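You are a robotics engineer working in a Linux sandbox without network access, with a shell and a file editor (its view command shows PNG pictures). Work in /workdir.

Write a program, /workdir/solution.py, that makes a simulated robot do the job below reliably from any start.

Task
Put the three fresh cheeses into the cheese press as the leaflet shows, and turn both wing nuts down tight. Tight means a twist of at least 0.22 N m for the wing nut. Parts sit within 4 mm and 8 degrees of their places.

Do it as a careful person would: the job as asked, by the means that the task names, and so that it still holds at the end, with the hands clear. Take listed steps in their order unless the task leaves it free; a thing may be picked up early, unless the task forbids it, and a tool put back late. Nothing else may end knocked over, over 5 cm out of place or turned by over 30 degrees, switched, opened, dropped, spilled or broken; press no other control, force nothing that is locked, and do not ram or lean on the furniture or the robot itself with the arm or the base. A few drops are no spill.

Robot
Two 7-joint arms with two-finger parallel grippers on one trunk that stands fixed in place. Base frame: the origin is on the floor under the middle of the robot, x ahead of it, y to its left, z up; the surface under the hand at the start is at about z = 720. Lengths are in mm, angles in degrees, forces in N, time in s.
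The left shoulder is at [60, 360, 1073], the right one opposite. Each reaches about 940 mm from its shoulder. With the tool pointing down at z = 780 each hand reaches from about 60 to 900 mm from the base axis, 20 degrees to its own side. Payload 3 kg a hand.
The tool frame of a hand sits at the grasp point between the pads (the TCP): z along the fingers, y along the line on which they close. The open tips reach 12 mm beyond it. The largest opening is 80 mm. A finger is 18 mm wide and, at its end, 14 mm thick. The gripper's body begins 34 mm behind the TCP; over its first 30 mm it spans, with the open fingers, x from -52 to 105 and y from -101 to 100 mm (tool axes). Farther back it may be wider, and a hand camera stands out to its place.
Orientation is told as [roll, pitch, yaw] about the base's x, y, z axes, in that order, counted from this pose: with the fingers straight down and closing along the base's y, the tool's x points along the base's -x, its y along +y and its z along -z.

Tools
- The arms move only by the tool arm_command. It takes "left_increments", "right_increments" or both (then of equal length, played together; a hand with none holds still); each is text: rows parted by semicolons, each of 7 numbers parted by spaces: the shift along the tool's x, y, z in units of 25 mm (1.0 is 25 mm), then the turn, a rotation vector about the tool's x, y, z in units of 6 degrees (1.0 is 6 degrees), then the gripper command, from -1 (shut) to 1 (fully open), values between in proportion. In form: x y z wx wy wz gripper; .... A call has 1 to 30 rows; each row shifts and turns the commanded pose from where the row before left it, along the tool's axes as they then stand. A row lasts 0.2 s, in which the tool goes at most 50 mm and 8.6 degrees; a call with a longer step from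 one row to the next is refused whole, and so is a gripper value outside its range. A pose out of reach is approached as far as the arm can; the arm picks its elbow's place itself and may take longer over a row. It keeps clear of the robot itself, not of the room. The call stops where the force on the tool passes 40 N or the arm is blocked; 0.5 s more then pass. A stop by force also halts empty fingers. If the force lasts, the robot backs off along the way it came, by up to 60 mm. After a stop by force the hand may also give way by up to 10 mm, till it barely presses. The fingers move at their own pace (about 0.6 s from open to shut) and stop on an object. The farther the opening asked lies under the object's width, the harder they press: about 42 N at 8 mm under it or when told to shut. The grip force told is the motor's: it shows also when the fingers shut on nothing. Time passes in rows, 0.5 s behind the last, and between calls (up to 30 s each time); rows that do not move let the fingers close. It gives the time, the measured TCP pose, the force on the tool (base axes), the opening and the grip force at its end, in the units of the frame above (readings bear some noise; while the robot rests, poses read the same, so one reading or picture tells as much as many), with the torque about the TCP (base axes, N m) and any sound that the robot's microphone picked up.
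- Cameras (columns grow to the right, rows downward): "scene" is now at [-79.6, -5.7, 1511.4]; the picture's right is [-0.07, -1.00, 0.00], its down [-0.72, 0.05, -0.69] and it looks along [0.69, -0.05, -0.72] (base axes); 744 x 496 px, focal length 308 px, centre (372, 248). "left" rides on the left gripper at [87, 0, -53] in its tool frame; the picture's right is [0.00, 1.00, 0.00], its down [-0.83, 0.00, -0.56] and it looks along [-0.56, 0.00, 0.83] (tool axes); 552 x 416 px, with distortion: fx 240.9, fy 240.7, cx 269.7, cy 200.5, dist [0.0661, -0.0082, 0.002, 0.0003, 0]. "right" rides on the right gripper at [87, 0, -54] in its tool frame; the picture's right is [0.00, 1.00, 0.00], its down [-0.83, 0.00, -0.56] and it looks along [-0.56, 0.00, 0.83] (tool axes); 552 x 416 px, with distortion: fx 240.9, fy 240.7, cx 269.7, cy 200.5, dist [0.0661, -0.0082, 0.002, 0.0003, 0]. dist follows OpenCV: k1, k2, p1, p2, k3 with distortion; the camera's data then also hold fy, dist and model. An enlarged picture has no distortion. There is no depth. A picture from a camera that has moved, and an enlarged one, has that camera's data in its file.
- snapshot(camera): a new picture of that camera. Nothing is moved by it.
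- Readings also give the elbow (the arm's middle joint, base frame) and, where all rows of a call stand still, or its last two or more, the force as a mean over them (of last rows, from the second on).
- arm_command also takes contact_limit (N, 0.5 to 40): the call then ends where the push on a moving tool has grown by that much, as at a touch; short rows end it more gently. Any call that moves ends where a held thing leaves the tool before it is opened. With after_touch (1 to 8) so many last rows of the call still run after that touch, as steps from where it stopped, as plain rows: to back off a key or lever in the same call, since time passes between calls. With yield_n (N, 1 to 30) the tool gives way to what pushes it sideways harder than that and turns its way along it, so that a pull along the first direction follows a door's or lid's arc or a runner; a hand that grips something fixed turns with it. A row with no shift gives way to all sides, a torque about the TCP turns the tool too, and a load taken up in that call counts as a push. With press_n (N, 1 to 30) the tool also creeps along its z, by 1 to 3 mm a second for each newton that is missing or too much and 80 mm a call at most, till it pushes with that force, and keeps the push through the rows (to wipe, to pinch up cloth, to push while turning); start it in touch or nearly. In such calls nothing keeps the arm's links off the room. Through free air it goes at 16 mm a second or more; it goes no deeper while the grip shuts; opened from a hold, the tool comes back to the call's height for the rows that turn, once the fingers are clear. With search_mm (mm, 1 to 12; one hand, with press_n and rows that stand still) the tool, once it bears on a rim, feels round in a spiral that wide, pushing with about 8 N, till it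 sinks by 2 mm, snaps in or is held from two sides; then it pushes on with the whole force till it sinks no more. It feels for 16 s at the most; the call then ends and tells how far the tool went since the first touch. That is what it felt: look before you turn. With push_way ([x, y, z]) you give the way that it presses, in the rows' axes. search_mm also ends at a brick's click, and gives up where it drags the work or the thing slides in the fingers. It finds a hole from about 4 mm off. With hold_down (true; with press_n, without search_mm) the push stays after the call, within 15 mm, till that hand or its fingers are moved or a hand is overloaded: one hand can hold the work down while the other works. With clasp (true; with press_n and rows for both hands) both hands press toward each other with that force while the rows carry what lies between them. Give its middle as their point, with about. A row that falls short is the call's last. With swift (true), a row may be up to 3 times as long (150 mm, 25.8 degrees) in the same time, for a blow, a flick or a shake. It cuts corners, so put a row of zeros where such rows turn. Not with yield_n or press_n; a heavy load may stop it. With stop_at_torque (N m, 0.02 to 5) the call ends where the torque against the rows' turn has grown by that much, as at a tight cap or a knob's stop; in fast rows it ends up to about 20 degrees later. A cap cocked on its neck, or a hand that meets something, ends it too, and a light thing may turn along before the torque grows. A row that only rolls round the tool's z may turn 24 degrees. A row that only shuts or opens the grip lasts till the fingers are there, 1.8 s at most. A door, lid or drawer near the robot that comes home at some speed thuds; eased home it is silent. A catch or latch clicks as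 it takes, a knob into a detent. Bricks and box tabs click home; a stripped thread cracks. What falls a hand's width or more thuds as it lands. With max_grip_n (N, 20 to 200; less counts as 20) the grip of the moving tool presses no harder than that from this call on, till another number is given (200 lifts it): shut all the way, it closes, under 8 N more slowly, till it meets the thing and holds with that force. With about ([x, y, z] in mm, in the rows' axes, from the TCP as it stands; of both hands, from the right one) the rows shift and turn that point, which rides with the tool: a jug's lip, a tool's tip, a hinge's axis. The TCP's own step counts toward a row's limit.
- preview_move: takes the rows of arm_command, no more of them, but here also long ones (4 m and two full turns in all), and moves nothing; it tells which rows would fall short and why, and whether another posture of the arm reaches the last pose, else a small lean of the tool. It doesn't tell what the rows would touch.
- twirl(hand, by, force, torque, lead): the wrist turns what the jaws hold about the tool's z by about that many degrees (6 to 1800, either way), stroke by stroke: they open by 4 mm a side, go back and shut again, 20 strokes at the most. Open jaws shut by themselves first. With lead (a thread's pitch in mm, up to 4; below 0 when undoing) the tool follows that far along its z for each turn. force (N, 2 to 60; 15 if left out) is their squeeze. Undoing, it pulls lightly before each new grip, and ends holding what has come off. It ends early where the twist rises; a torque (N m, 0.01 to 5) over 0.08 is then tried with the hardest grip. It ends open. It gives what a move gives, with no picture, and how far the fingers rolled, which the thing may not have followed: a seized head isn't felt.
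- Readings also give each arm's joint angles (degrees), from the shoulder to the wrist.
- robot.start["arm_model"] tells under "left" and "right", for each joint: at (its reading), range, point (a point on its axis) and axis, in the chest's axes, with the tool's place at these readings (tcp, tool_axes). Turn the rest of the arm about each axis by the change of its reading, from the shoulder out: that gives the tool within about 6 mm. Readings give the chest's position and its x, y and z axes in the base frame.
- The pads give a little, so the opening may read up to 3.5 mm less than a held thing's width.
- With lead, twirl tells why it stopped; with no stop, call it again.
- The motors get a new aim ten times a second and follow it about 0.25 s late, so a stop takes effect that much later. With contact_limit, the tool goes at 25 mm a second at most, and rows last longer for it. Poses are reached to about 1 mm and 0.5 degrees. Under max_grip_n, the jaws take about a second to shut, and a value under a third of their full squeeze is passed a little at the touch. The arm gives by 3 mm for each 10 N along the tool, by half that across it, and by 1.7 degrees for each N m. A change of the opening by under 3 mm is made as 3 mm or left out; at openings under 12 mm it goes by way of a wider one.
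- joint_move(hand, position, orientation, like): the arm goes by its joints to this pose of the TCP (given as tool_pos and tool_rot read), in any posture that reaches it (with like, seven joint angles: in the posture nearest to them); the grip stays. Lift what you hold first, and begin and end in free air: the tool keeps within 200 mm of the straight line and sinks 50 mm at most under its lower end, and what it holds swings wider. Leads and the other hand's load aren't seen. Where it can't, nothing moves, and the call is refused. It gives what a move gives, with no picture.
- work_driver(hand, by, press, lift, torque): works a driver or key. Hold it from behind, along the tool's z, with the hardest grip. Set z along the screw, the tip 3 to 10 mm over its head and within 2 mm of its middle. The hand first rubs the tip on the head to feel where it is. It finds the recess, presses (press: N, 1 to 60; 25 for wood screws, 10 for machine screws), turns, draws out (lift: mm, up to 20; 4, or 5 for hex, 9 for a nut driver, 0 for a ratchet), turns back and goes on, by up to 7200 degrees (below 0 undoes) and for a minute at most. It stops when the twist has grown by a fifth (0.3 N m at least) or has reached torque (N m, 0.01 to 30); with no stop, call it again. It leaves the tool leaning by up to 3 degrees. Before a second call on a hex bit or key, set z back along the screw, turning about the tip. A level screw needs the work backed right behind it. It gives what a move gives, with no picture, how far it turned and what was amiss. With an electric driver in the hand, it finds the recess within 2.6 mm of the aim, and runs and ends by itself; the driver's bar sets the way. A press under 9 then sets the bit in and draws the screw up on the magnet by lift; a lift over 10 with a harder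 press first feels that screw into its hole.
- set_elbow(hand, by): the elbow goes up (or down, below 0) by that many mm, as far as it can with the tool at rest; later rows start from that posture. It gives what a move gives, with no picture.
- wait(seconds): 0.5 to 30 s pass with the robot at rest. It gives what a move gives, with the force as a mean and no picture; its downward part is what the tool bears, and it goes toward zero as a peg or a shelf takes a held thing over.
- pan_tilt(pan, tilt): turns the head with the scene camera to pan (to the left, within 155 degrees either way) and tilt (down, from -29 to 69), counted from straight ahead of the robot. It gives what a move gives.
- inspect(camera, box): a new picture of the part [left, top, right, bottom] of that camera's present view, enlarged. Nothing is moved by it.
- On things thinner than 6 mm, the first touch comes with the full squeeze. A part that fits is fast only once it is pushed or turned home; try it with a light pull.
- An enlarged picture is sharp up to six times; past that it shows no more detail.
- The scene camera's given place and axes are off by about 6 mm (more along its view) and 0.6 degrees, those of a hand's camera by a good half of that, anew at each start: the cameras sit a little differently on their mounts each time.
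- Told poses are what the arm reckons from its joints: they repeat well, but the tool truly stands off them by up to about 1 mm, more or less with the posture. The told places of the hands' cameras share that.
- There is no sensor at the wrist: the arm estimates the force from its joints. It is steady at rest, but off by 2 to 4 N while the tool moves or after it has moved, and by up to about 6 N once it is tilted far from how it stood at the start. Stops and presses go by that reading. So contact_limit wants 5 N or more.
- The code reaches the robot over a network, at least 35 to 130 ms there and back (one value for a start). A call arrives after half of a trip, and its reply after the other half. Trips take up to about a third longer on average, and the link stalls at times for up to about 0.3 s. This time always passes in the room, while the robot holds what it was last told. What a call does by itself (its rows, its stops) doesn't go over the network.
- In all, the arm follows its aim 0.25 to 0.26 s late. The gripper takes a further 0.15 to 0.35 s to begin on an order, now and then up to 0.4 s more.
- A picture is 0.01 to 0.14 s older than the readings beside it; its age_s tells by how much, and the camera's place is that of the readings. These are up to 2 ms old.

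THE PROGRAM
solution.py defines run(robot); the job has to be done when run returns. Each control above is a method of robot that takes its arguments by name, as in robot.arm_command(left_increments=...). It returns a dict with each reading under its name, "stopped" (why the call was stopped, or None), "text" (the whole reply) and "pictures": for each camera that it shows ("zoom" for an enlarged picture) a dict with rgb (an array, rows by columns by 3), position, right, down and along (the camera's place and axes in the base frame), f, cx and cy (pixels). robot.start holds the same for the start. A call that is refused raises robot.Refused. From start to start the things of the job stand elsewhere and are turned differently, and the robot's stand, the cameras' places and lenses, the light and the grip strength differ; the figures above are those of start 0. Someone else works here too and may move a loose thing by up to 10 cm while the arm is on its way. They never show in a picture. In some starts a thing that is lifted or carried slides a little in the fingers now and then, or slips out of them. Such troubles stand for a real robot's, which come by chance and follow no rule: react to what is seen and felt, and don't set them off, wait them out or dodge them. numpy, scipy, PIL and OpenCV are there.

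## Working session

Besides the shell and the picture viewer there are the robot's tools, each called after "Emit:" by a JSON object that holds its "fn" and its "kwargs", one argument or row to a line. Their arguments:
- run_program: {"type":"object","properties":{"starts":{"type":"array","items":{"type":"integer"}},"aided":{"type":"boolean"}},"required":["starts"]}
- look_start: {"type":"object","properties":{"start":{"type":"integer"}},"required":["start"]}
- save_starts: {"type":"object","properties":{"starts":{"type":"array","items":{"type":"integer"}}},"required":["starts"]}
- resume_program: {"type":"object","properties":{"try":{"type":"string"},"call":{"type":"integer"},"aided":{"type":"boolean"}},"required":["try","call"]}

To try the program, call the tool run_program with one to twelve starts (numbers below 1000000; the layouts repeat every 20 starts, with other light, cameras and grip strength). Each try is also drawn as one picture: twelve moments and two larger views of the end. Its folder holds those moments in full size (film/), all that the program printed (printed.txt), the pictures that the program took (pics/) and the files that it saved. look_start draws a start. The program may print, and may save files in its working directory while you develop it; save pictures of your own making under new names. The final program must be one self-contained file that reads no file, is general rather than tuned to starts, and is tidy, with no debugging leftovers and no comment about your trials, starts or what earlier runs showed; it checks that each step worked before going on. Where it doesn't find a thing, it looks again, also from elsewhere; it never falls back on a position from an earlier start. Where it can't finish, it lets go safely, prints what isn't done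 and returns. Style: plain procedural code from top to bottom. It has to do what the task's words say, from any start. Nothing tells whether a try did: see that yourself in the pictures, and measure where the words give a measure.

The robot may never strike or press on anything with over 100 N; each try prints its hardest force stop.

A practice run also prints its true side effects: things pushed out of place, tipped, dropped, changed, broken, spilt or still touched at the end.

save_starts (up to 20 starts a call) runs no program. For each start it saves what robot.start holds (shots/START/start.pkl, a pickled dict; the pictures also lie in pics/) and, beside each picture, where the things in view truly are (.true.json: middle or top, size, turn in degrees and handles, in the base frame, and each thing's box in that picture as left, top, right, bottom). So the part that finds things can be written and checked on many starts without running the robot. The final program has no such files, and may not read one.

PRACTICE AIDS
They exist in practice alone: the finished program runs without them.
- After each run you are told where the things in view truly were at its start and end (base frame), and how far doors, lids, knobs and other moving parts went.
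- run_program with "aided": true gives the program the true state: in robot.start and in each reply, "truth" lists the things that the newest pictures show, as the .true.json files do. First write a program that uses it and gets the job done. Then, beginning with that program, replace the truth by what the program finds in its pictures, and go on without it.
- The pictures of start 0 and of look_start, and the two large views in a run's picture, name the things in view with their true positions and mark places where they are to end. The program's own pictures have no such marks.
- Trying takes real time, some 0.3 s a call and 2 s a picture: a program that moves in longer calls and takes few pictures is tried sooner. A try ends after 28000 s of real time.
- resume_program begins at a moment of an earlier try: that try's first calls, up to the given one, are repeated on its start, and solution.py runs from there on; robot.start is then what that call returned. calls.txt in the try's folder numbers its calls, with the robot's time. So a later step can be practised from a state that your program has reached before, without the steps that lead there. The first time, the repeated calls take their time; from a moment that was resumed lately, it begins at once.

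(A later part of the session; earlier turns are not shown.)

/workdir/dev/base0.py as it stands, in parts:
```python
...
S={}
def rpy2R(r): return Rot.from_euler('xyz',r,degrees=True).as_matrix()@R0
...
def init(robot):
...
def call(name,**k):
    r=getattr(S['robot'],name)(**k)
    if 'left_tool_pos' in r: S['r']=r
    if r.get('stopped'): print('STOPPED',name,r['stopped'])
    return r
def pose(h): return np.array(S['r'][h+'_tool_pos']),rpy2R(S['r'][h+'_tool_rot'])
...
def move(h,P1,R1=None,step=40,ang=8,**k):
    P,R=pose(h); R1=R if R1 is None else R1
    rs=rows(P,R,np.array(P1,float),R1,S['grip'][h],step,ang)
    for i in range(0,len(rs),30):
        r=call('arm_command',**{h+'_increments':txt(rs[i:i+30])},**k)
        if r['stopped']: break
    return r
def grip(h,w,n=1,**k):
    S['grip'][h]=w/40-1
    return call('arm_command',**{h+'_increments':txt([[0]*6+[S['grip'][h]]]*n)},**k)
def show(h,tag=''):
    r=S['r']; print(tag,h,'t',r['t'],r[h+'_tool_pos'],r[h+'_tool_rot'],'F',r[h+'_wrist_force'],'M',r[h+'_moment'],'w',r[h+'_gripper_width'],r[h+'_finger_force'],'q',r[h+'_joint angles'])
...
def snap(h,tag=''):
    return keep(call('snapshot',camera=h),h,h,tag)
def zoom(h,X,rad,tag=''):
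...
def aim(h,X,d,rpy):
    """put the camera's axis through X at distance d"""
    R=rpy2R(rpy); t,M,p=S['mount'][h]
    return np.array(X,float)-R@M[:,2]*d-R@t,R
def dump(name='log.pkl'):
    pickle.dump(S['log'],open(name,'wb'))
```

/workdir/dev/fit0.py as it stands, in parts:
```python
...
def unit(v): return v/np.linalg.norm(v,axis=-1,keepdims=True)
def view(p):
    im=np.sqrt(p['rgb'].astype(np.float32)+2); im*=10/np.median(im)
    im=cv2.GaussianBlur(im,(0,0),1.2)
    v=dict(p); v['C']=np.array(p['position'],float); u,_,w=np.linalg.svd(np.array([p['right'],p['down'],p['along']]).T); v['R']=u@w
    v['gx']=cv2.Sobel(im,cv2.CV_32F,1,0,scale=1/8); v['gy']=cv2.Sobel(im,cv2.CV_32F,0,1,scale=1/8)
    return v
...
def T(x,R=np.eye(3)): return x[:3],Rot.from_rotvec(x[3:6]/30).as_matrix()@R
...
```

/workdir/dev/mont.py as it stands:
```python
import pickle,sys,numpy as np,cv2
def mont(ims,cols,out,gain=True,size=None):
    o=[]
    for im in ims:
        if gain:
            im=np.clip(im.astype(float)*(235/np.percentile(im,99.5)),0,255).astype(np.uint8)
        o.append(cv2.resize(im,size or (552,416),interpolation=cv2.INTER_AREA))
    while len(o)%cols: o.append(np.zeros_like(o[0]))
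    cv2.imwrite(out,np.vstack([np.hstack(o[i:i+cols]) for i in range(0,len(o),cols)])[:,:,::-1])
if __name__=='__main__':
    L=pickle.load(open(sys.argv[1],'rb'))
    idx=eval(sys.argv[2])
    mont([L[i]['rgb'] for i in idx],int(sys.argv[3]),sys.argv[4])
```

View /workdir/b.png

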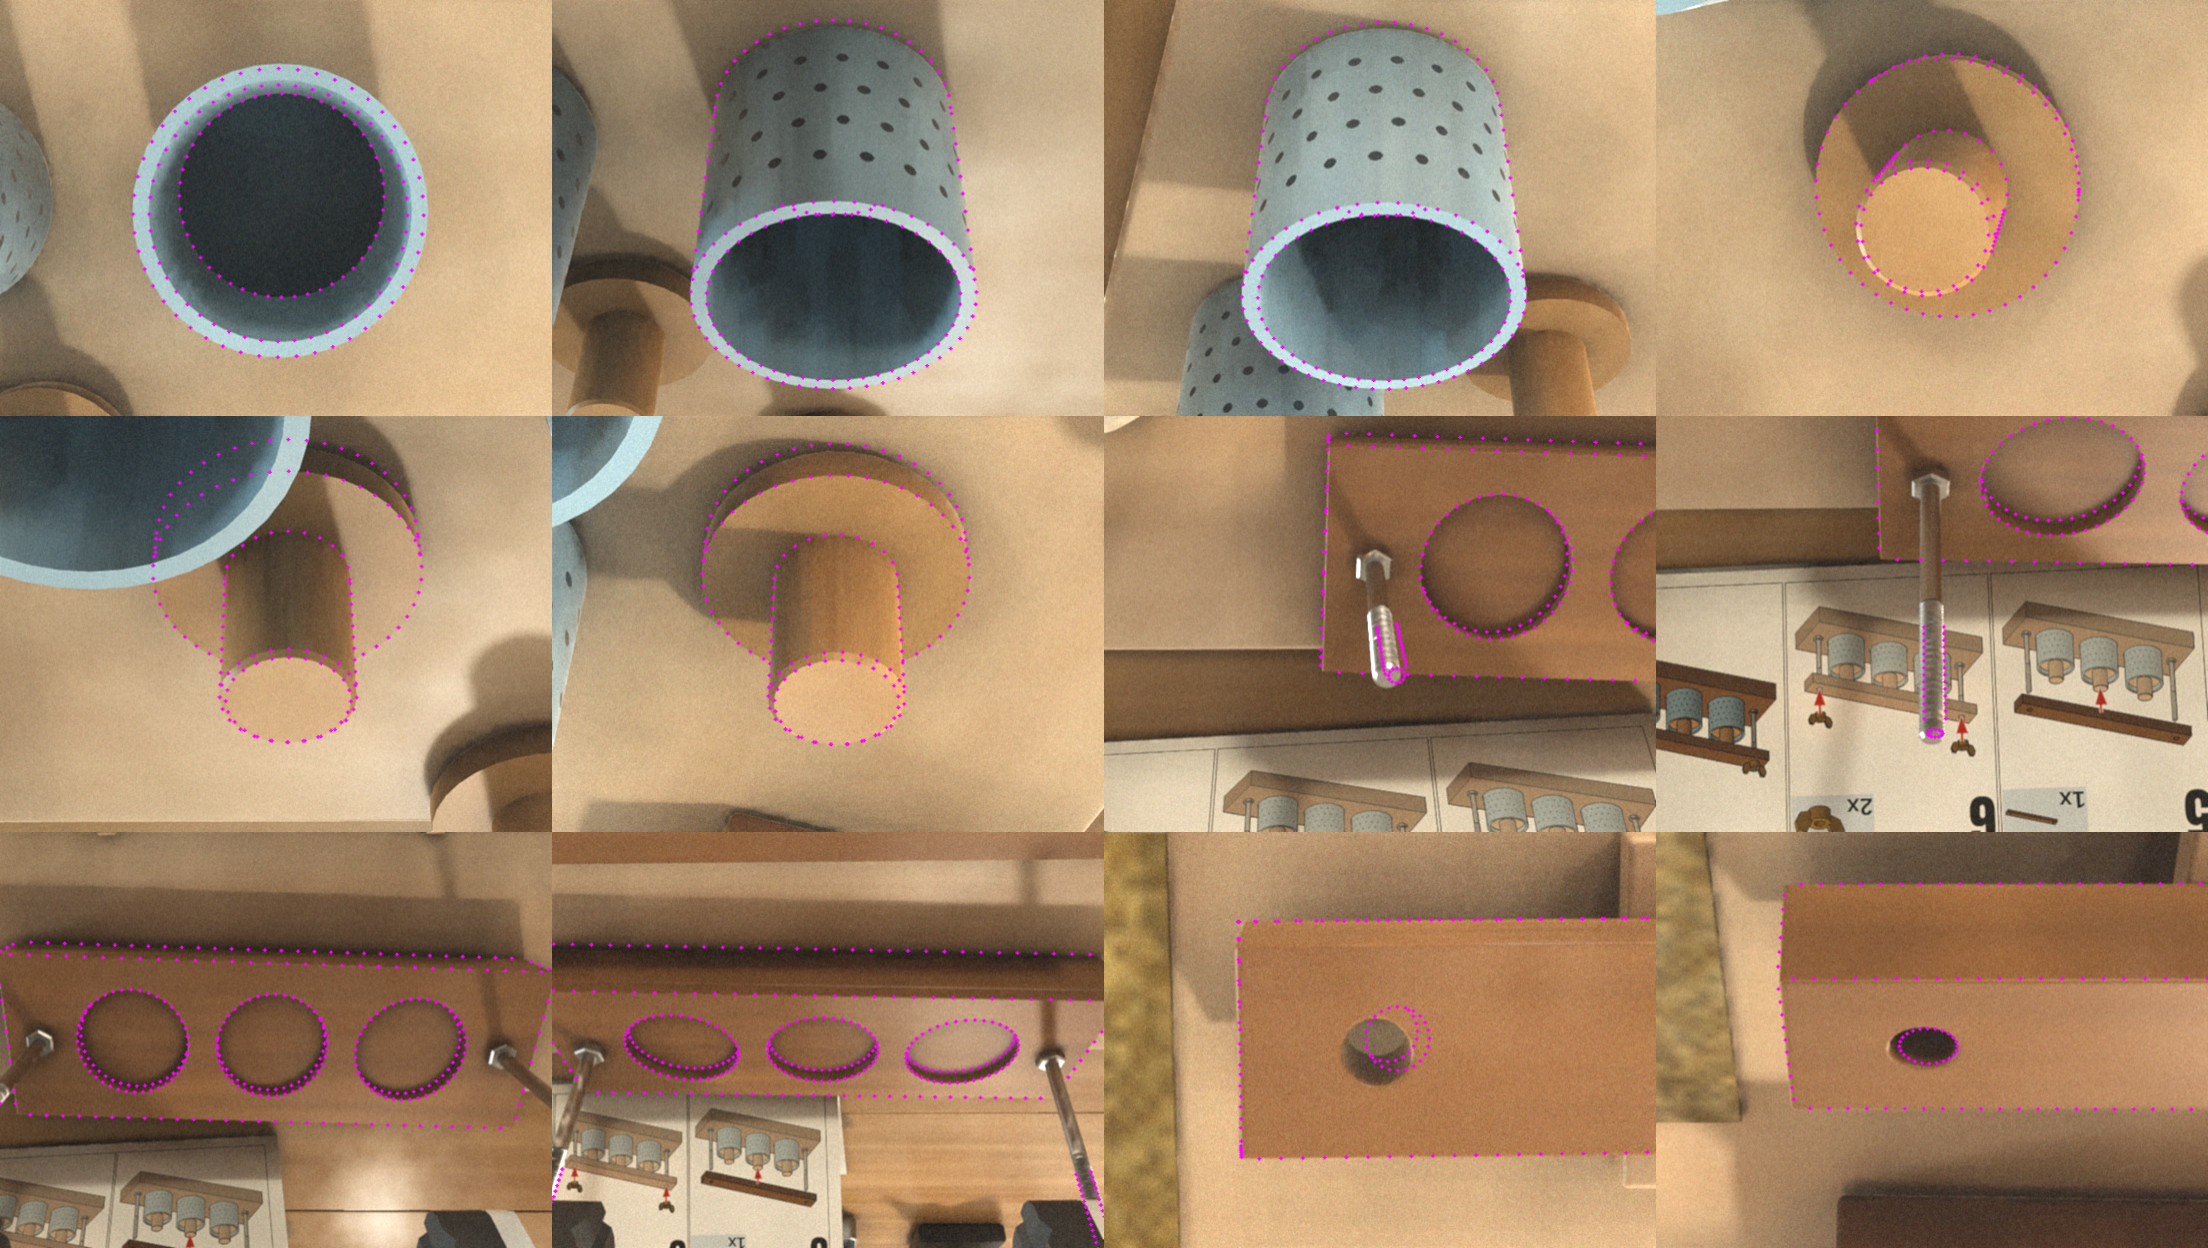

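```bash
cd /workdir; cat > dev/e2.py <<'EOF'
def tz(h,X,rad,tag):
    P,R=pose(h); return zoom(h,P+R@np.array(X,float),rad,tag)
def settle(h,P,R,n=2):
    for i in range(n):
        move(h,P,R); show(h,'  settle')
def run(robot):
    init(robot); S['scene']=robot.start['pictures']['scene']
    move('left',[560,330,1000],rpy2R([0,0,0])); move('right',[560,-300,1000],rpy2R([0,0,0]))
    for h in ('left','right'):
        for w in (80,50,20,0):
            grip(h,w,3); show(h,'w')
            if w==80:
                snap(h,'fing')
                tz(h,[0,50,-2],28,'fing'); tz(h,[0,-50,-2],28,'fing')
            else: tz(h,[0,0,0],{50:45,20:30,0:22}[w],'fing')
        grip(h,80,3)
    # mould
    move('left',[678,255,850]); settle('left',[678,255,782],rpy2R([0,0,0]))
    grip('left',0,1,max_grip_n=20); show('left','mould grip')
    move('left',[678,255,900]); show('left','lifted'); snap('left','held mould'); tz('left',[0,0,20],55,'held mould')
    move('left',[600,80,950]); 
    P,R=aim('right',[600,80,930],250,[0,-56,90]); move('right',P,R); show('right'); zoom('right',[600,80,930],48,'side mould')
    zoom('right',[600,80,900],26,'side mould')
    move('left',[600,80,950],rpy2R([-25,0,0])); zoom('right',[600,70,930],48,'side mould')
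    move('left',[678,255,900],rpy2R([0,0,0])); move('left',[678,255,782.5]); grip('left',80,3); move('left',[678,255,850])
    # follower
    move('left',[753,192,850],rpy2R([0,0,0])); settle('left',[753,192,762],rpy2R([0,0,0]))
    grip('left',0,1,max_grip_n=20); show('left','fol grip')
    move('left',[753,192,900]); snap('left','held fol'); tz('left',[0,0,15],45,'held fol')
    move('left',[600,80,950]); zoom('right',[600,80,935],32,'side fol')
    move('left',[600,80,950],rpy2R([-25,0,0])); zoom('right',[600,72,935],32,'side fol')
    move('left',[753,192,900],rpy2R([0,0,0])); move('left',[753,192,762.5]); grip('left',80,3); move('left',[753,192,900])
    move('left',[560,330,1000])
    # cheese
    move('right',[718,-280,900],rpy2R([0,0,0])); settle('right',[718,-280,764],rpy2R([0,0,0]))
    for w in (52,51,50,49):
        grip('right',58,3); grip('right',w,4); show('right','cheese %g'%w)
        move('right',[718,-280,784],step=10); r=call('wait',seconds=.5); show('right','  up')
        p=tz('right',[0,0,10],45,'held cheese'); print([t for t in p['truth'] if 'cheese' in t['name']])
        move('right',[718,-280,764],step=10)
    move('right',[718,-280,900]); move('right',[600,-80,950]); show('right')
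    P,R=aim('left',[600,-80,935],250,[0,-56,-90]); move('left',P,R); zoom('left',[600,-80,938],34,'side cheese')
    move('right',[718,-280,900]); move('right',[718,-280,764.5]); grip('right',80,3); move('right',[718,-280,850]); zoom('right',[718,-280,752],42,'after')
    dump()
EOF
cat dev/base0.py dev/e2.py > solution.py
```

```text
(no output)
```

Emit:
{"fn": "run_program", "kwargs": {
  "starts": [0],
  "aided": true
}}

```text
start 0: the program ran to its end; ended at 103 s after 93 calls; force stops 0; side effects: none; picture: runs/004_start0/film.png
truly, at the start (base frame, mm): press bed middle [801.0, -42.0, 802.0], turned 88.0 degrees; cheese mould middle [678.0, 165.0, 761.0], turned -90.0 degrees; fresh cheese middle [718.0, -280.0, 752.0], turned -79.0 degrees; wooden follower middle [753.0, 192.0, 751.0], turned -100.0 degrees; cheese mould middle [678.0, 255.0, 761.0], turned -90.0 degrees; fresh cheese middle [817.0, -484.0, 746.0], turned 15.0 degrees; wooden follower middle [831.0, 253.0, 751.0], turned -169.0 degrees; cheese mould middle [612.0, 408.0, 756.0], turned 75.0 degrees; fresh cheese middle [791.0, -363.0, 750.0], turned -157.0 degrees; wooden follower middle [757.0, 399.0, 747.0], turned 70.0 degrees; press beam middle [663.0, -45.0, 751.0], turned -90.0 degrees; wing nut middle [615.0, -334.0, 729.0], turned -179.0 degrees; wing nut middle [674.0, -477.0, 731.0], turned -177.0 degrees; draining board middle [735.0, -45.0, 731.0], turned -90.0 degrees; cheese press leaflet middle [991.0, -237.0, 853.0], turned -86.0 degrees
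truly, at the end (base frame, mm): press bed middle [801.0, -42.0, 802.0], turned 88.0 degrees; cheese mould middle [678.0, 165.0, 761.0], turned -90.0 degrees; fresh cheese middle [718.0, -280.0, 752.0], turned -79.0 degrees; wooden follower middle [752.0, 190.0, 751.0], turned -100.0 degrees; cheese mould middle [678.0, 254.0, 761.0], turned -89.0 degrees; fresh cheese middle [817.0, -484.0, 746.0], turned 15.0 degrees; wooden follower middle [831.0, 253.0, 751.0], turned -169.0 degrees; cheese mould middle [612.0, 408.0, 756.0], turned 75.0 degrees; fresh cheese middle [791.0, -363.0, 750.0], turned -157.0 degrees; wooden follower middle [757.0, 399.0, 747.0], turned 70.0 degrees; press beam middle [663.0, -45.0, 751.0], turned -90.0 degrees; wing nut middle [615.0, -334.0, 729.0], turned -179.0 degrees; wing nut middle [674.0, -477.0, 731.0], turned -177.0 degrees; draining board middle [735.0, -45.0, 731.0], turned -90.0 degrees; cheese press leaflet middle [991.0, -237.0, 853.0], turned -86.0 degrees
.1]
[{'name': 'cheese mould', 'centre': [678.0, 165.0, 761.0], 'size': [60.0, 60.0, 62.0], 'yaw': -90.0, 'tilt': 0, 'foot_top_z': [730.0, 792.0]}, {'name': 'fresh cheese', 'centre': [718.0, -280.0, 752.0], 'size': [51.0, 51.0, 40.0], 'yaw': -79.0, 'tilt': 0, 'foot_top_z': [732.0, 772.0]}, {'name': 'cheese mould', 'centre': [678.0, 254.0, 761.0], 'size': [60.0, 60.0, 62.0], 'yaw': -89.0, 'tilt': 0, 'foot_top_z': [730.0, 792.0]}, {'name': 'fresh cheese', 'centre': [817.0, -484.0, 746.0], 'size': [51.0, 51.0, 40.0], 'yaw': 15.0, 'tilt': 19, 'foot_top_z': [717.0, 775.0]}, {'name': 'cheese mould', 'centre': [612.0, 408.0, 756.0], 'size': [60.0, 60.0, 62.0], 'yaw': 75.0, 'tilt': 11, 'foot_top_z': [717.0, 794.0]}, {'name': 'fresh cheese', 'centre': [791.0, -363.0, 750.0], 'size':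 [51.0, 51.0, 40.0], 'yaw': -157.0, 'tilt': 0, 'foot_top_z': [730.0, 770.0]}, {'name': 'cheese press leaflet', 'centre': [991.0, -237.0, 853.0], 'size': [420.0, 193.0, 265.0], 'yaw': -86.0, 'tilt': 0, 'foot_top_z': [720.0, 985.0]}]
cheese 49 right t 87.1 [718.7, -280.3, 764.2] [0.0, -0.2, 0.0] F [0.0, 1.0, 1.1] M [0.03, 0.06, -0.01] w 49.8 3.2 q [26.2, 48.5, -20.8, 97.7, 25.4, 38.4, -8.4]
  up right t 89.1 [717.5, -279.7, 784.7] [0.0, -0.2, 0.0] F [0.1, 1.3, -1.5] M [-0.13, -0.13, -0.1] w 49.8 3.4 q [26.8, 45.9, -21.6, 98.9, 24.5, 39.7, -7.9]
[{'name': 'cheese mould', 'centre': [678.0, 165.0, 761.0], 'size': [60.0, 60.0, 62.0], 'yaw': -90.0, 'tilt': 0, 'foot_top_z': [730.0, 792.0]}, {'name': 'fresh cheese', 'centre': [717.0, -280.0, 772.0], 'size': [51.0, 51.0, 40.0], 'yaw': -79.0, 'tilt': 0, 'foot_top_z': [752.0, 792.0]}, {'name': 'cheese mould', 'centre': [678.0, 254.0, 761.0], 'size': [60.0, 60.0, 62.0], 'yaw': -89.0, 'tilt': 0, 'foot_top_z': [730.0, 792.0]}, {'name': 'fresh cheese', 'centre': [817.0, -484.0, 746.0], 'size': [51.0, 51.0, 40.0], 'yaw': 15.0, 'tilt': 19, 'foot_top_z': [717.0, 775.0]}, {'name': 'cheese mould', 'centre': [612.0, 408.0, 756.0], 'size': [60.0, 60.0, 62.0], 'yaw': 75.0, 'tilt': 11, 'foot_top_z': [717.0, 794.0]}, {'name': 'fresh cheese', 'centre': [791.0, -363.0, 750.0], 'size': [51.0, 51.0, 40.0], 'yaw': -157.0, 'tilt': 0, 'foot_top_z': [730.0, 770.0]}, {'name': 'cheese press leaflet', 'centre': [991.0, -237.0, 853.0], 'size': [420.0, 193.0, 265.0], 'yaw': -86.0, 'tilt': 0, 'foot_top_z': [720.0, 985.0]}]
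 right t 93.4 [600.0, -80.4, 950.2] [-0.1, -0.3, -0.1] F [-1.9, 0.5, -1.3] M [-0.16, -0.12, -0.02] w 49.8 3.5 q [52.6, 20.0, -26.7, 113.0, 11.4, 49.3, 19.9]
```

```bash
cd /workdir; grep -v "^\[{" runs/004_start0/printed.txt | cut -c1-150; python3 - <<'EOF'
import pickle
L=pickle.load(open('runs/004_start0/log.pkl','rb'))
for i,p in enumerate(L): print(i,p['hand'],p['tag'],round(p['f']),p['width'],[t['centre'] for t in p['truth'] if t['name']=='fresh cheese' and abs(t['centre'][0]-718)<5])
EOF
python3 dev/mont.py runs/004_start0/log.pkl "range(12)" 3 a.png;python3 dev/mont.py runs/004_start0/log.pkl "list(range(12,21))+[24,25,26]" 3 b.png
```

```text
w left t 4.0 [559.8, 330.6, 1000.1] [0.0, 0.1, -0.1] F [-1.3, -0.3, 1.3] M [-0.09, -0.07, 0.01] w 80.0 0.0 q [6.3, -2.9, -2.9, 133.2, -0.2, 49.8, 3.4]
w left t 5.8 [559.8, 330.6, 1000.1] [0.0, 0.1, -0.1] F [-1.4, -0.3, 1.4] M [-0.09, -0.08, 0.01] w 50.0 0.1 q [6.3, -2.9, -2.9, 133.2, -0.2, 49.8, 3.4]
w left t 7.4 [559.8, 330.6, 1000.1] [0.0, 0.1, -0.1] F [-1.3, -0.3, 1.3] M [-0.08, -0.07, 0.0] w 20.0 0.1 q [6.3, -2.9, -2.9, 133.2, -0.2, 49.8, 3.4]
w left t 9.0 [559.8, 330.6, 1000.1] [0.0, 0.1, -0.1] F [-1.3, -0.3, 1.3] M [-0.09, -0.07, 0.0] w 0.0 32.4 q [6.3, -2.9, -2.9, 133.2, -0.2, 49.8, 3.4]
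w right t 12.2 [559.8, -299.9, 999.8] [0.0, 0.0, -0.1] F [-0.2, 0.7, 0.8] M [-0.02, 0.07, -0.14] w 80.0 0.0 q [7.8, -2.4, -1.0, 132.6, 0.0, 49.7, 6.9]
w right t 13.9 [559.8, -299.9, 999.8] [0.0, 0.0, -0.1] F [-0.3, 0.5, 1.0] M [-0.01, 0.04, -0.12] w 50.0 0.1 q [7.8, -2.4, -1.0, 132.6, 0.0, 49.7, 6.9]
w right t 15.5 [559.8, -299.9, 999.8] [0.0, 0.0, -0.1] F [-0.2, 0.5, 0.8] M [-0.01, 0.08, -0.12] w 20.0 0.1 q [7.8, -2.4, -1.0, 132.6, 0.0, 49.7, 6.9]
w right t 17.1 [559.8, -299.9, 999.8] [0.0, 0.0, -0.1] F [-0.2, 0.5, 0.9] M [0.0, 0.08, -0.11] w 0.0 32.2 q [7.8, -2.4, -1.0, 132.6, 0.0, 49.7, 6.9]
  settle left t 21.6 [679.1, 255.4, 782.3] [0.0, -0.2, 0.0] F [-0.6, -0.7, 1.5] M [-0.06, -0.01, -0.01] w 79.8 0.2 q [9.8, 38.9, -0.2, 108.4, 0.2, 32.
  settle left t 22.4 [677.5, 255.6, 780.8] [0.0, -0.2, 0.0] F [-0.5, -0.8, 1.0] M [0.04, -0.02, -0.02] w 79.8 0.1 q [9.9, 38.8, -0.3, 108.8, 0.2, 32.3
mould grip left t 24.7 [677.8, 254.9, 781.1] [0.0, -0.2, 0.0] F [-0.3, -0.7, 0.7] M [-0.09, 0.03, 0.02] w 59.8 16.4 q [9.9, 38.8, -0.3, 108.7, 0.2, 32
lifted left t 25.9 [677.1, 255.2, 898.9] [0.0, -0.1, 0.0] F [-0.4, 1.4, 0.8] M [-0.18, 0.03, -0.04] w 59.8 16.6 q [9.9, 25.4, -0.3, 110.2, 0.1, 44.3, 
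 right t 30.7 [600.2, -77.1, 971.0] [-0.5, -55.9, 90.6] F [-2.3, -1.5, 0.4] M [0.18, -0.37, 0.01] w 80.0 0.2 q [11.1, 16.2, 6.0, 120.6, 73.8, 53.8, -1
  settle left t 40.5 [753.5, 191.9, 761.6] [-0.2, 0.1, -0.3] F [-1.5, 0.3, 1.4] M [-0.09, -0.08, 0.04] w 79.8 0.1 q [13.7, 53.8, -0.2, 83.2, 0.6, 43.1
  settle left t 41.4 [753.5, 192.6, 761.9] [0.1, -0.3, 0.1] F [-1.4, 0.2, 1.1] M [-0.04, -0.07, -0.03] w 79.8 0.1 q [14.0, 53.6, -0.5, 83.7, 0.4, 42.5
fol grip left t 46.2 [753.3, 192.3, 761.8] [0.1, -0.3, 0.1] F [-1.3, 0.5, 1.0] M [-0.05, -0.03, -0.07] w 23.3 16.0 q [14.1, 53.6, -0.5, 83.7, 0.4, 42.
  settle right t 63.7 [718.8, -279.5, 764.1] [0.1, 0.2, 0.2] F [-1.8, 0.5, 0.3] M [0.13, -0.13, -0.11] w 80.0 0.1 q [25.7, 48.6, -20.4, 97.2, 24.9, 38
  settle right t 64.5 [718.5, -279.8, 763.9] [0.1, 0.1, 0.2] F [-1.9, 0.6, 0.4] M [0.14, -0.1, -0.12] w 80.0 0.0 q [25.8, 48.5, -20.4, 97.4, 24.9, 38.
cheese 52 right t 67.6 [717.9, -280.1, 764.0] [0.1, -0.4, 0.2] F [-2.4, 0.3, 0.2] M [-0.06, -0.11, -0.1] w 52.0 0.0 q [25.9, 48.3, -20.4, 98.0, 25.1, 
  up right t 69.8 [718.1, -279.9, 784.5] [0.1, -0.4, 0.2] F [-2.4, 0.4, -0.6] M [-0.05, -0.21, -0.09] w 52.0 0.0 q [26.4, 45.8, -21.2, 98.9, 24.1, 39.
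cheese 51 right t 74.3 [717.9, -280.3, 764.3] [0.1, -0.4, 0.1] F [-0.7, 0.3, 1.5] M [0.09, 0.02, 0.05] w 51.0 0.0 q [26.6, 48.5, -21.3, 98.0, 26.2, 38
  up right t 76.3 [718.2, -279.8, 783.6] [0.1, -0.4, 0.2] F [-0.8, 0.6, -0.5] M [0.0, -0.16, 0.05] w 51.0 0.0 q [27.2, 46.2, -22.1, 98.8, 25.2, 39.6, 
cheese 50 right t 80.7 [717.5, -280.0, 763.7] [0.1, -0.2, 0.0] F [-1.9, -0.7, 0.1] M [0.31, 0.0, 0.05] w 50.0 0.0 q [26.4, 48.5, -21.1, 98.0, 25.8, 38
  up right t 82.9 [718.0, -279.8, 783.8] [0.1, -0.2, 0.1] F [-0.5, 0.2, -1.6] M [0.1, -0.02, 0.03] w 50.0 0.1 q [27.0, 46.2, -21.8, 98.7, 24.8, 39.8, 
cheese 49 right t 87.1 [718.7, -280.3, 764.2] [0.0, -0.2, 0.0] F [0.0, 1.0, 1.1] M [0.03, 0.06, -0.01] w 49.8 3.2 q [26.2, 48.5, -20.8, 97.7, 25.4, 38
  up right t 89.1 [717.5, -279.7, 784.7] [0.0, -0.2, 0.0] F [0.1, 1.3, -1.5] M [-0.13, -0.13, -0.1] w 49.8 3.4 q [26.8, 45.9, -21.6, 98.9, 24.5, 39.7,
 right t 93.4 [600.0, -80.4, 950.2] [-0.1, -0.3, -0.1] F [-1.9, 0.5, -1.3] M [-0.16, -0.12, -0.02] w 49.8 3.5 q [52.6, 20.0, -26.7, 113.0, 11.4, 49.3,
0 left fing 241 80.0 [[718.0, -280.0, 752.0]]
1 left fing 572 80.0 [[718.0, -280.0, 752.0]]
2 left fing 572 80.0 [[718.0, -280.0, 752.0]]
3 left fing 403 50.0 [[718.0, -280.0, 752.0]]
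4 left fing 594 20.0 [[718.0, -280.0, 752.0]]
5 left fing 809 0.0 [[718.0, -280.0, 752.0]]
6 right fing 241 80.0 [[718.0, -280.0, 752.0]]
7 right fing 574 80.0 [[718.0, -280.0, 752.0]]
8 right fing 574 80.0 [[718.0, -280.0, 752.0]]
9 right fing 405 50.0 [[718.0, -280.0, 752.0]]
10 right fing 597 20.0 [[718.0, -280.0, 752.0]]
11 right fing 809 0.0 [[718.0, -280.0, 752.0]]
12 left held mould 241 59.8 [[718.0, -280.0, 752.0]]
13 left held mould 410 59.8 [[718.0, -280.0, 752.0]]
14 right side mould 1082 80.0 [[718.0, -280.0, 752.0]]
15 right side mould 1974 80.0 [[718.0, -280.0, 752.0]]
16 right side mould 1038 80.0 [[718.0, -280.0, 752.0]]
17 left held fol 241 23.3 [[718.0, -280.0, 752.0]]
18 left held fol 474 23.3 [[718.0, -280.0, 752.0]]
19 right side fol 1622 80.0 [[718.0, -280.0, 752.0]]
20 right side fol 1568 80.0 [[718.0, -280.0, 752.0]]
21 right held cheese 452 52.0 [[718.0, -280.0, 752.0]]
22 right held cheese 452 51.0 [[718.0, -280.0, 752.0]]
23 right held cheese 452 50.0 [[718.0, -280.0, 752.0]]
24 right held cheese 452 49.8 [[717.0, -280.0, 772.0]]
25 left side cheese 1524 80.0 []
26 right after 864 79.8 [[718.0, -280.0, 752.0]]
```

View /workdir/a.png

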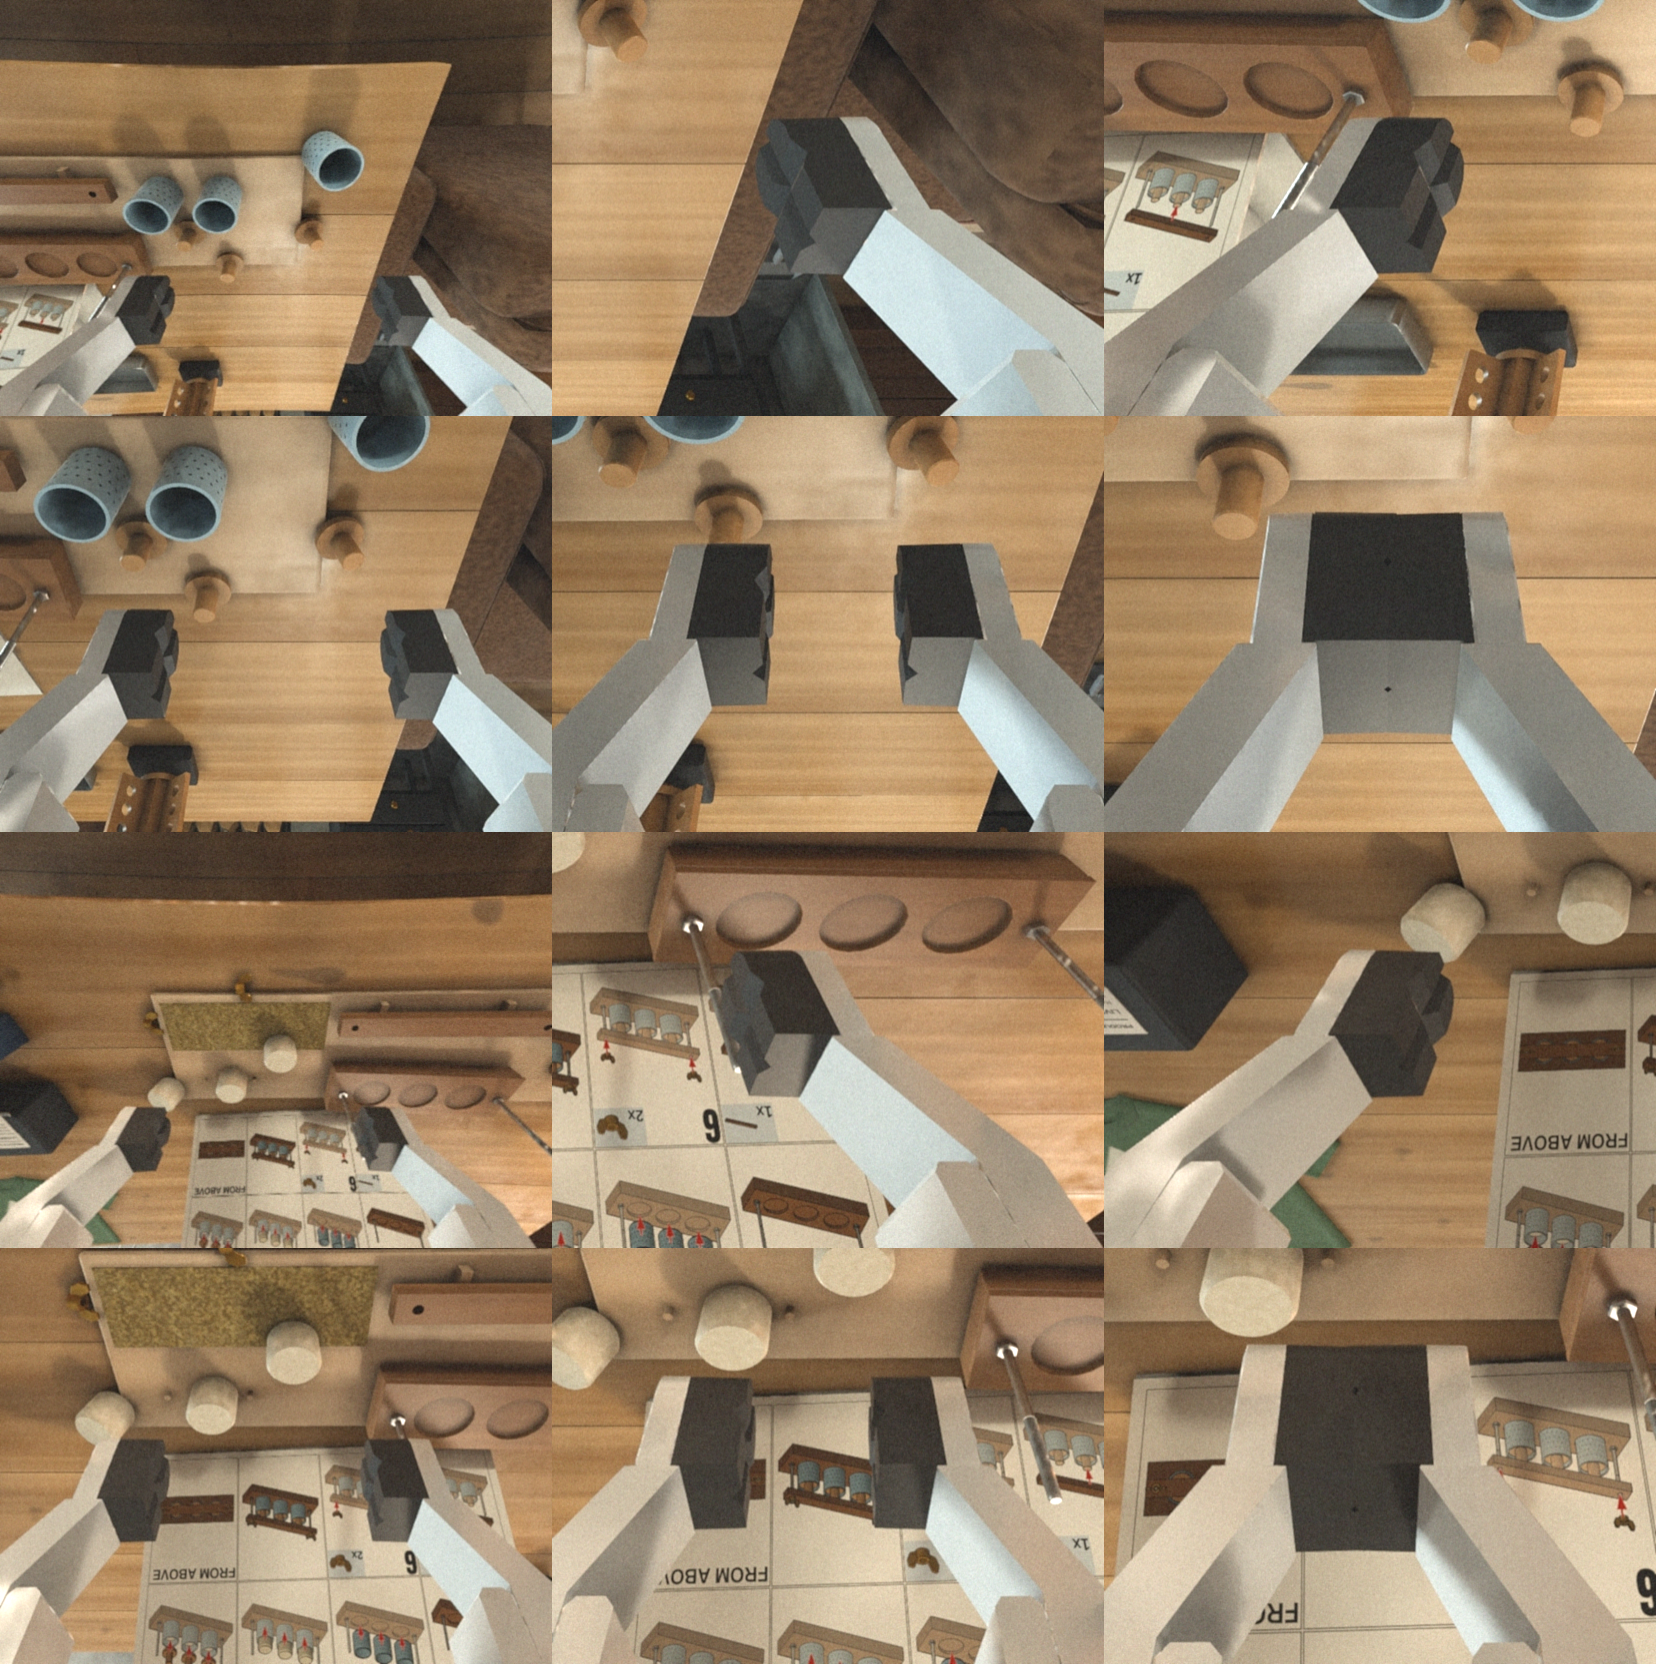

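View /workdir/b.png

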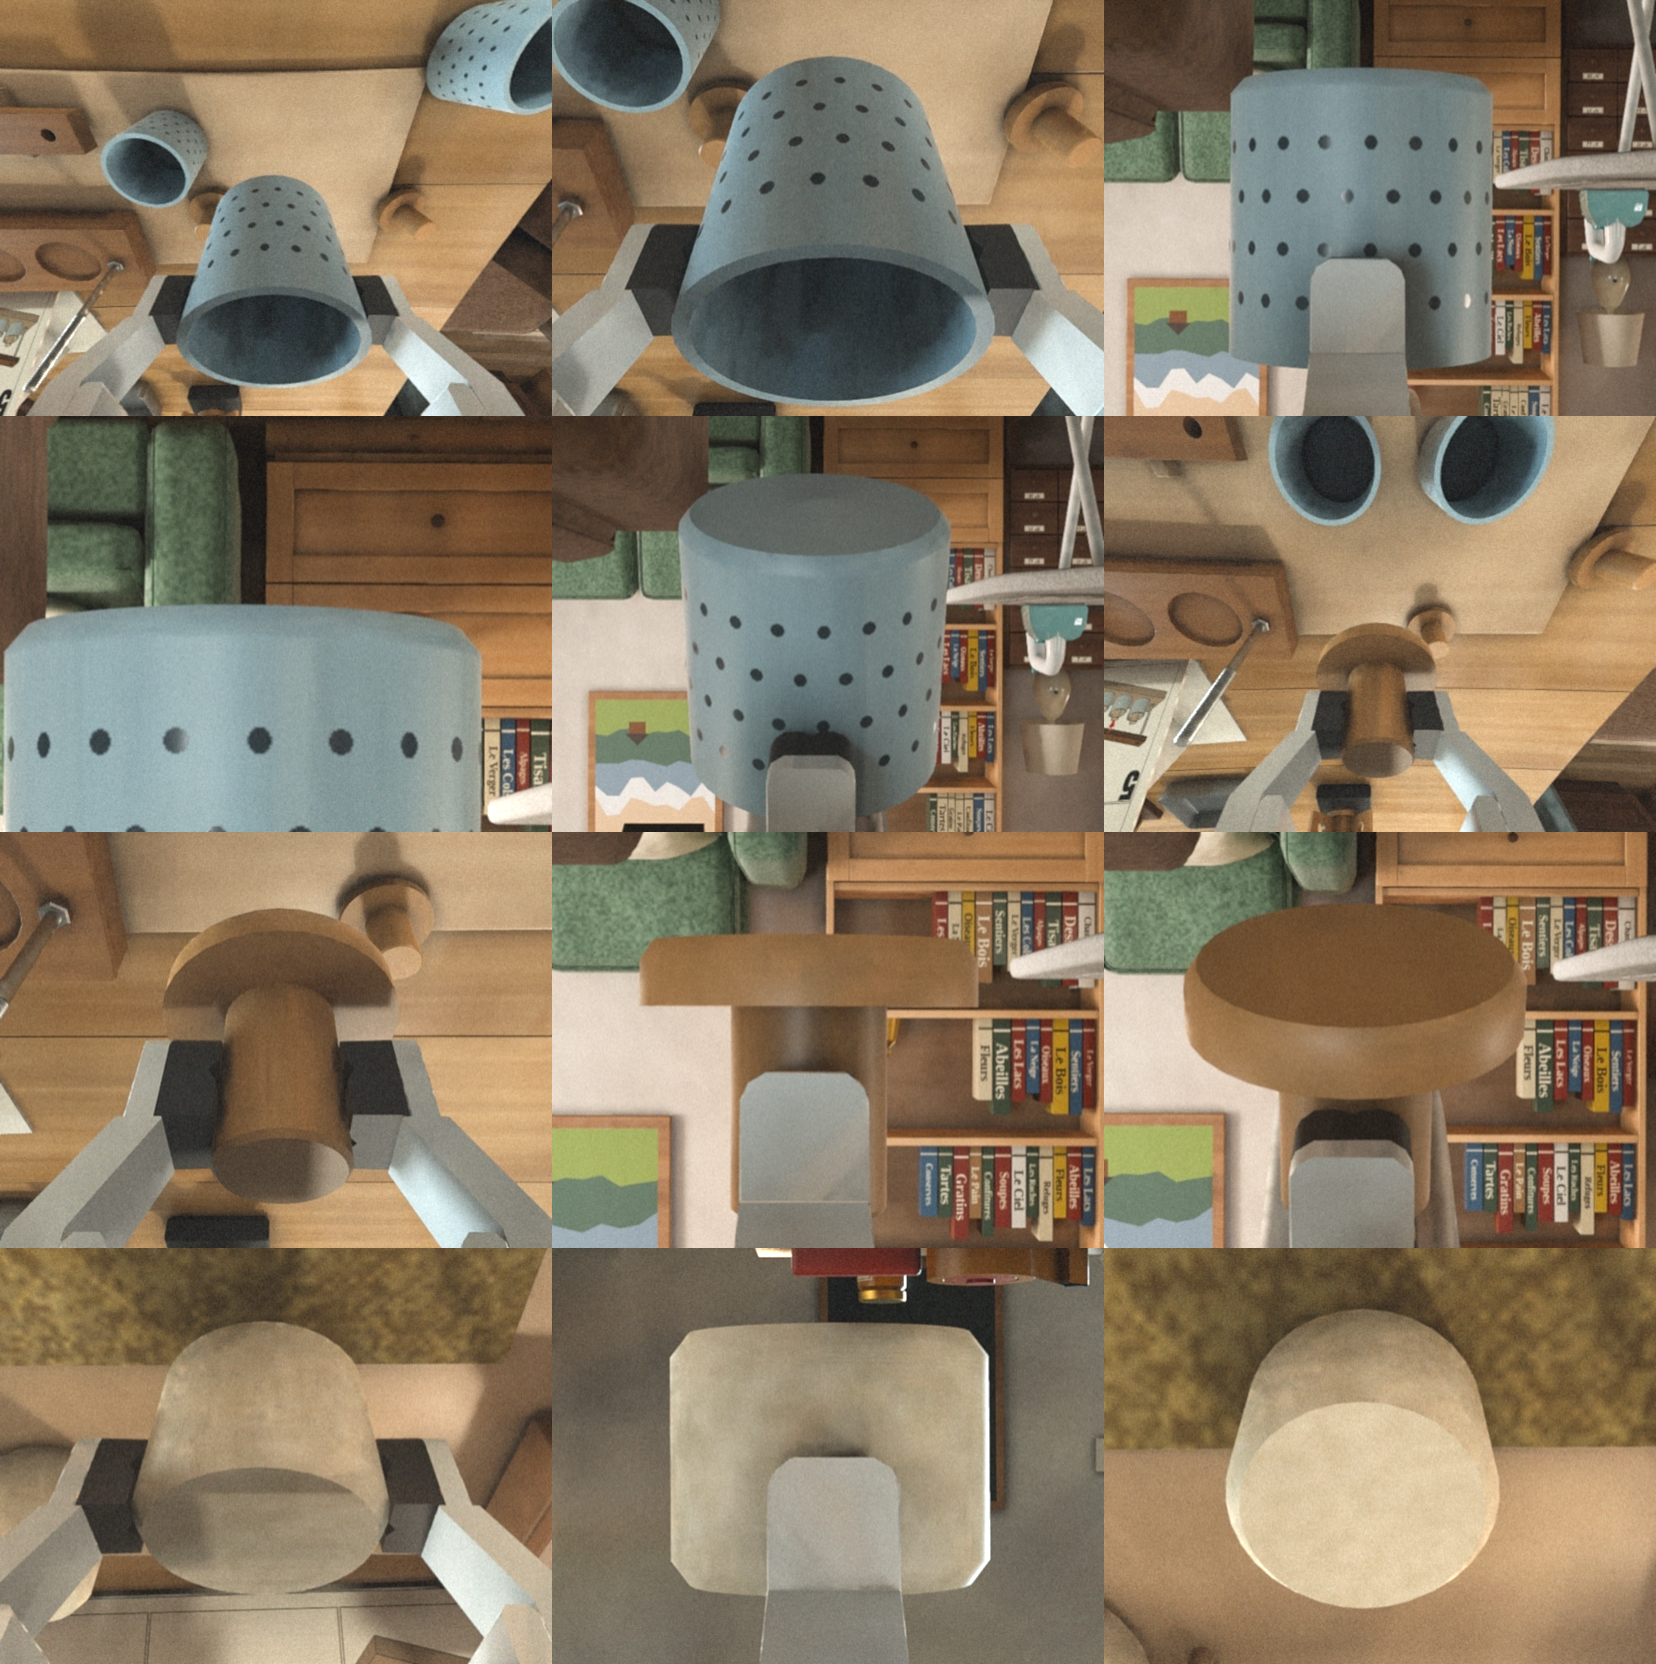

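```bash
cd /workdir/dev; cat > g3.py <<'EOF'
from fit0 import *
from mont import mont
np.set_printoptions(precision=2,suppress=True,linewidth=200)
L=[view(p) for p in pickle.load(open('../runs/004_start0/log.pkl','rb'))]
def ray(v,uv):
    P,R=v['tool']; d=v['R']@[(uv[0]-v['cx'])/v['f'],(uv[1]-v['cy'])/v['f'],1]
    return R.T@(v['C']-P),unit(R.T@d)
def tri(a,b):
    # a in +y finger picture, b in -y finger picture (mirror)
    c1,d1=ray(L[1],np.array(a)-[552,0]); c2,d2=ray(L[2],np.array(b)-[1104,0]); m=np.array([1,-1,1]); c2=c2*m; d2=d2*m
    c3,d3=c2,d2
    return c1,d1
def tri2(a,b):
    c1,d1=ray(L[1],np.array(a)-[552,0]); c2,d2=ray(L[2],np.array(b)-[1104,0])
    return c1,d1,c2,d2
def tri3(a,b):
    c1,d1=ray(L[1],np.array(a)-[552,0]); c1=c1-[0,40,0]; c2,d2=ray(L[5],np.array(b)-[1104,416])
    s=np.linalg.lstsq(np.c_[d1,-d2],c2-c1,rcond=None)[0]
    return (c1+s[0]*d1+c2+s[1]*d2)/2
for n,a,b in [('A',(842,118),(1463,513)),('B',(891,208),(1474,642)),('C',(843,274),(1452,733)),('D',(868,119),(1505,516)),('E',(930,210),(1526,643)),('B2',(877,211),(1459,643))]:
    print(n,tri3(a,b))
for i in (1,2,3,4,5): print(i,L[i]['width'])
cv2.imwrite('../a.png',np.hstack([cv2.resize(np.clip(L[i]['rgb'][:,:,::-1]*1.7,0,255).astype(np.uint8),None,fx=1.6,fy=1.6) for i in (1,4)]))
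EOF
python3 g3.py
```

```text
A [15.65  8.66  3.99]
B [ 15.53   8.39 -10.62]
C [ -1.14   7.25 -10.85]
D [14.49 13.4   4.64]
E [ 15.89  13.15 -11.02]
B2 [ 14.42   7.1  -10.22]
1 80.0
2 80.0
3 50.0
4 20.0
5 0.0
```

View /workdir/a.png

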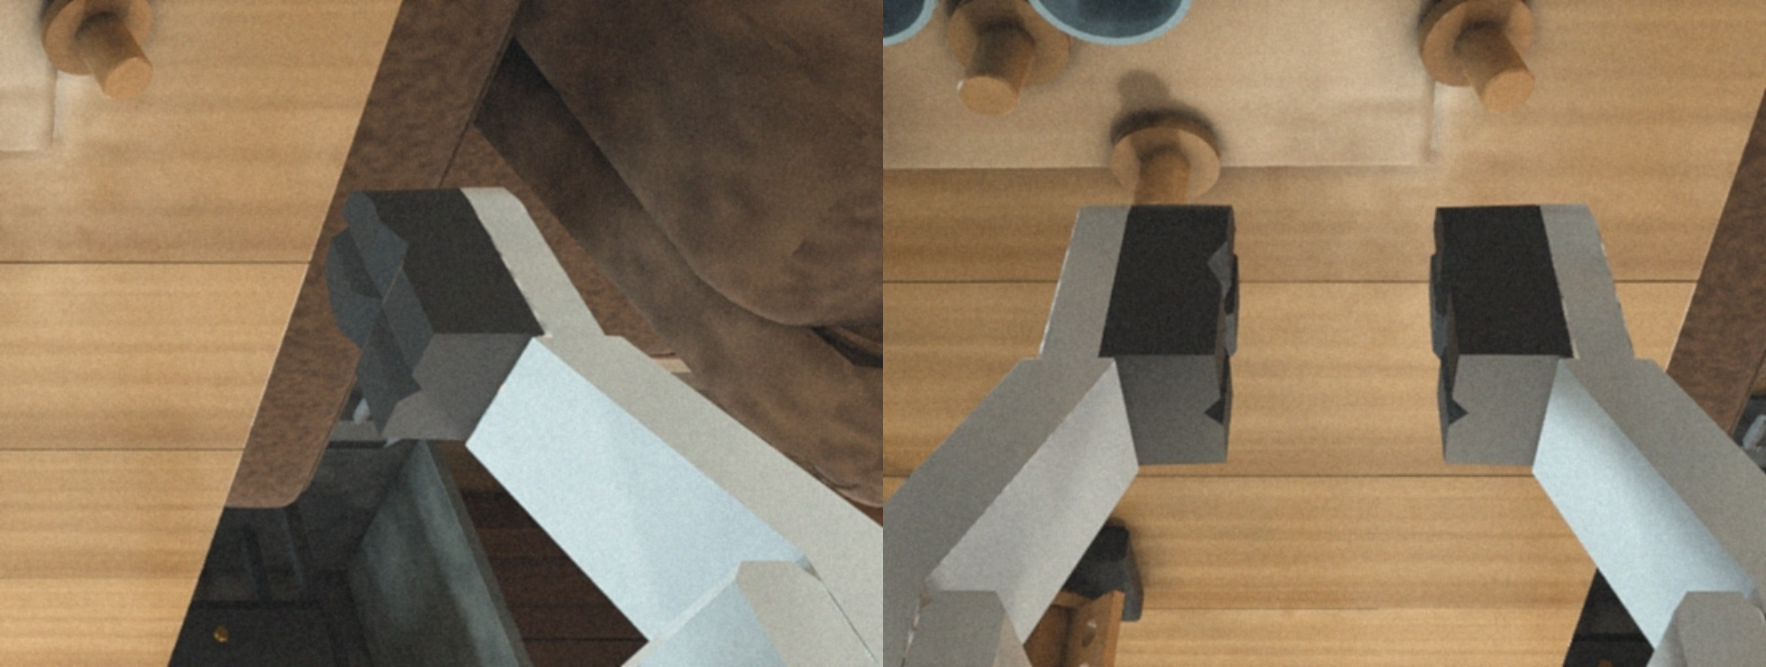

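```bash
cd /workdir; cat > dev/e3.py <<'EOF'
def tz(h,X,rad,tag):
    P,R=pose(h); return zoom(h,P+R@np.array(X,float),rad,tag)
def run(robot):
    init(robot); S['scene']=robot.start['pictures']['scene']
    move('left',[540,480,1000],rpy2R([0,0,0])); move('right',[540,-480,1000],rpy2R([0,0,0]))
    for h,s in (('left',1),('right',-1)):
        for w in (80,45,10):
            grip(h,w,3)
            if w==80: tz(h,[0,50,-8],34,'fing'); tz(h,[0,-50,-8],34,'fing')
            else: tz(h,[0,0,-6],{45:45,10:34}[w],'fing')
        grip(h,80,3)
        X=np.array([720,s*250,730])
        for d,rpy in [(300,[0,0,0]),(330,[0,0,30]),(300,[0,0,60]),(300,[0,0,90]),(360,[0,15,45]),(330,[0,15,0]),(300,[0,-20,0]),(250,[0,0,0]),(300,[15,0,0]),(300,[0,0,-30]),(360,[0,15,-45]),(300,[0,0,-60]),(300,[0,0,-90])]:
            P,R=aim(h,X,d,rpy); move(h,P,R); show(h); snap(h,'ba')
        move(h,[540,s*480,1000],rpy2R([0,0,0]))
    dump()
EOF
cat dev/base0.py dev/e3.py > solution.py
```

```text
(no output)
```

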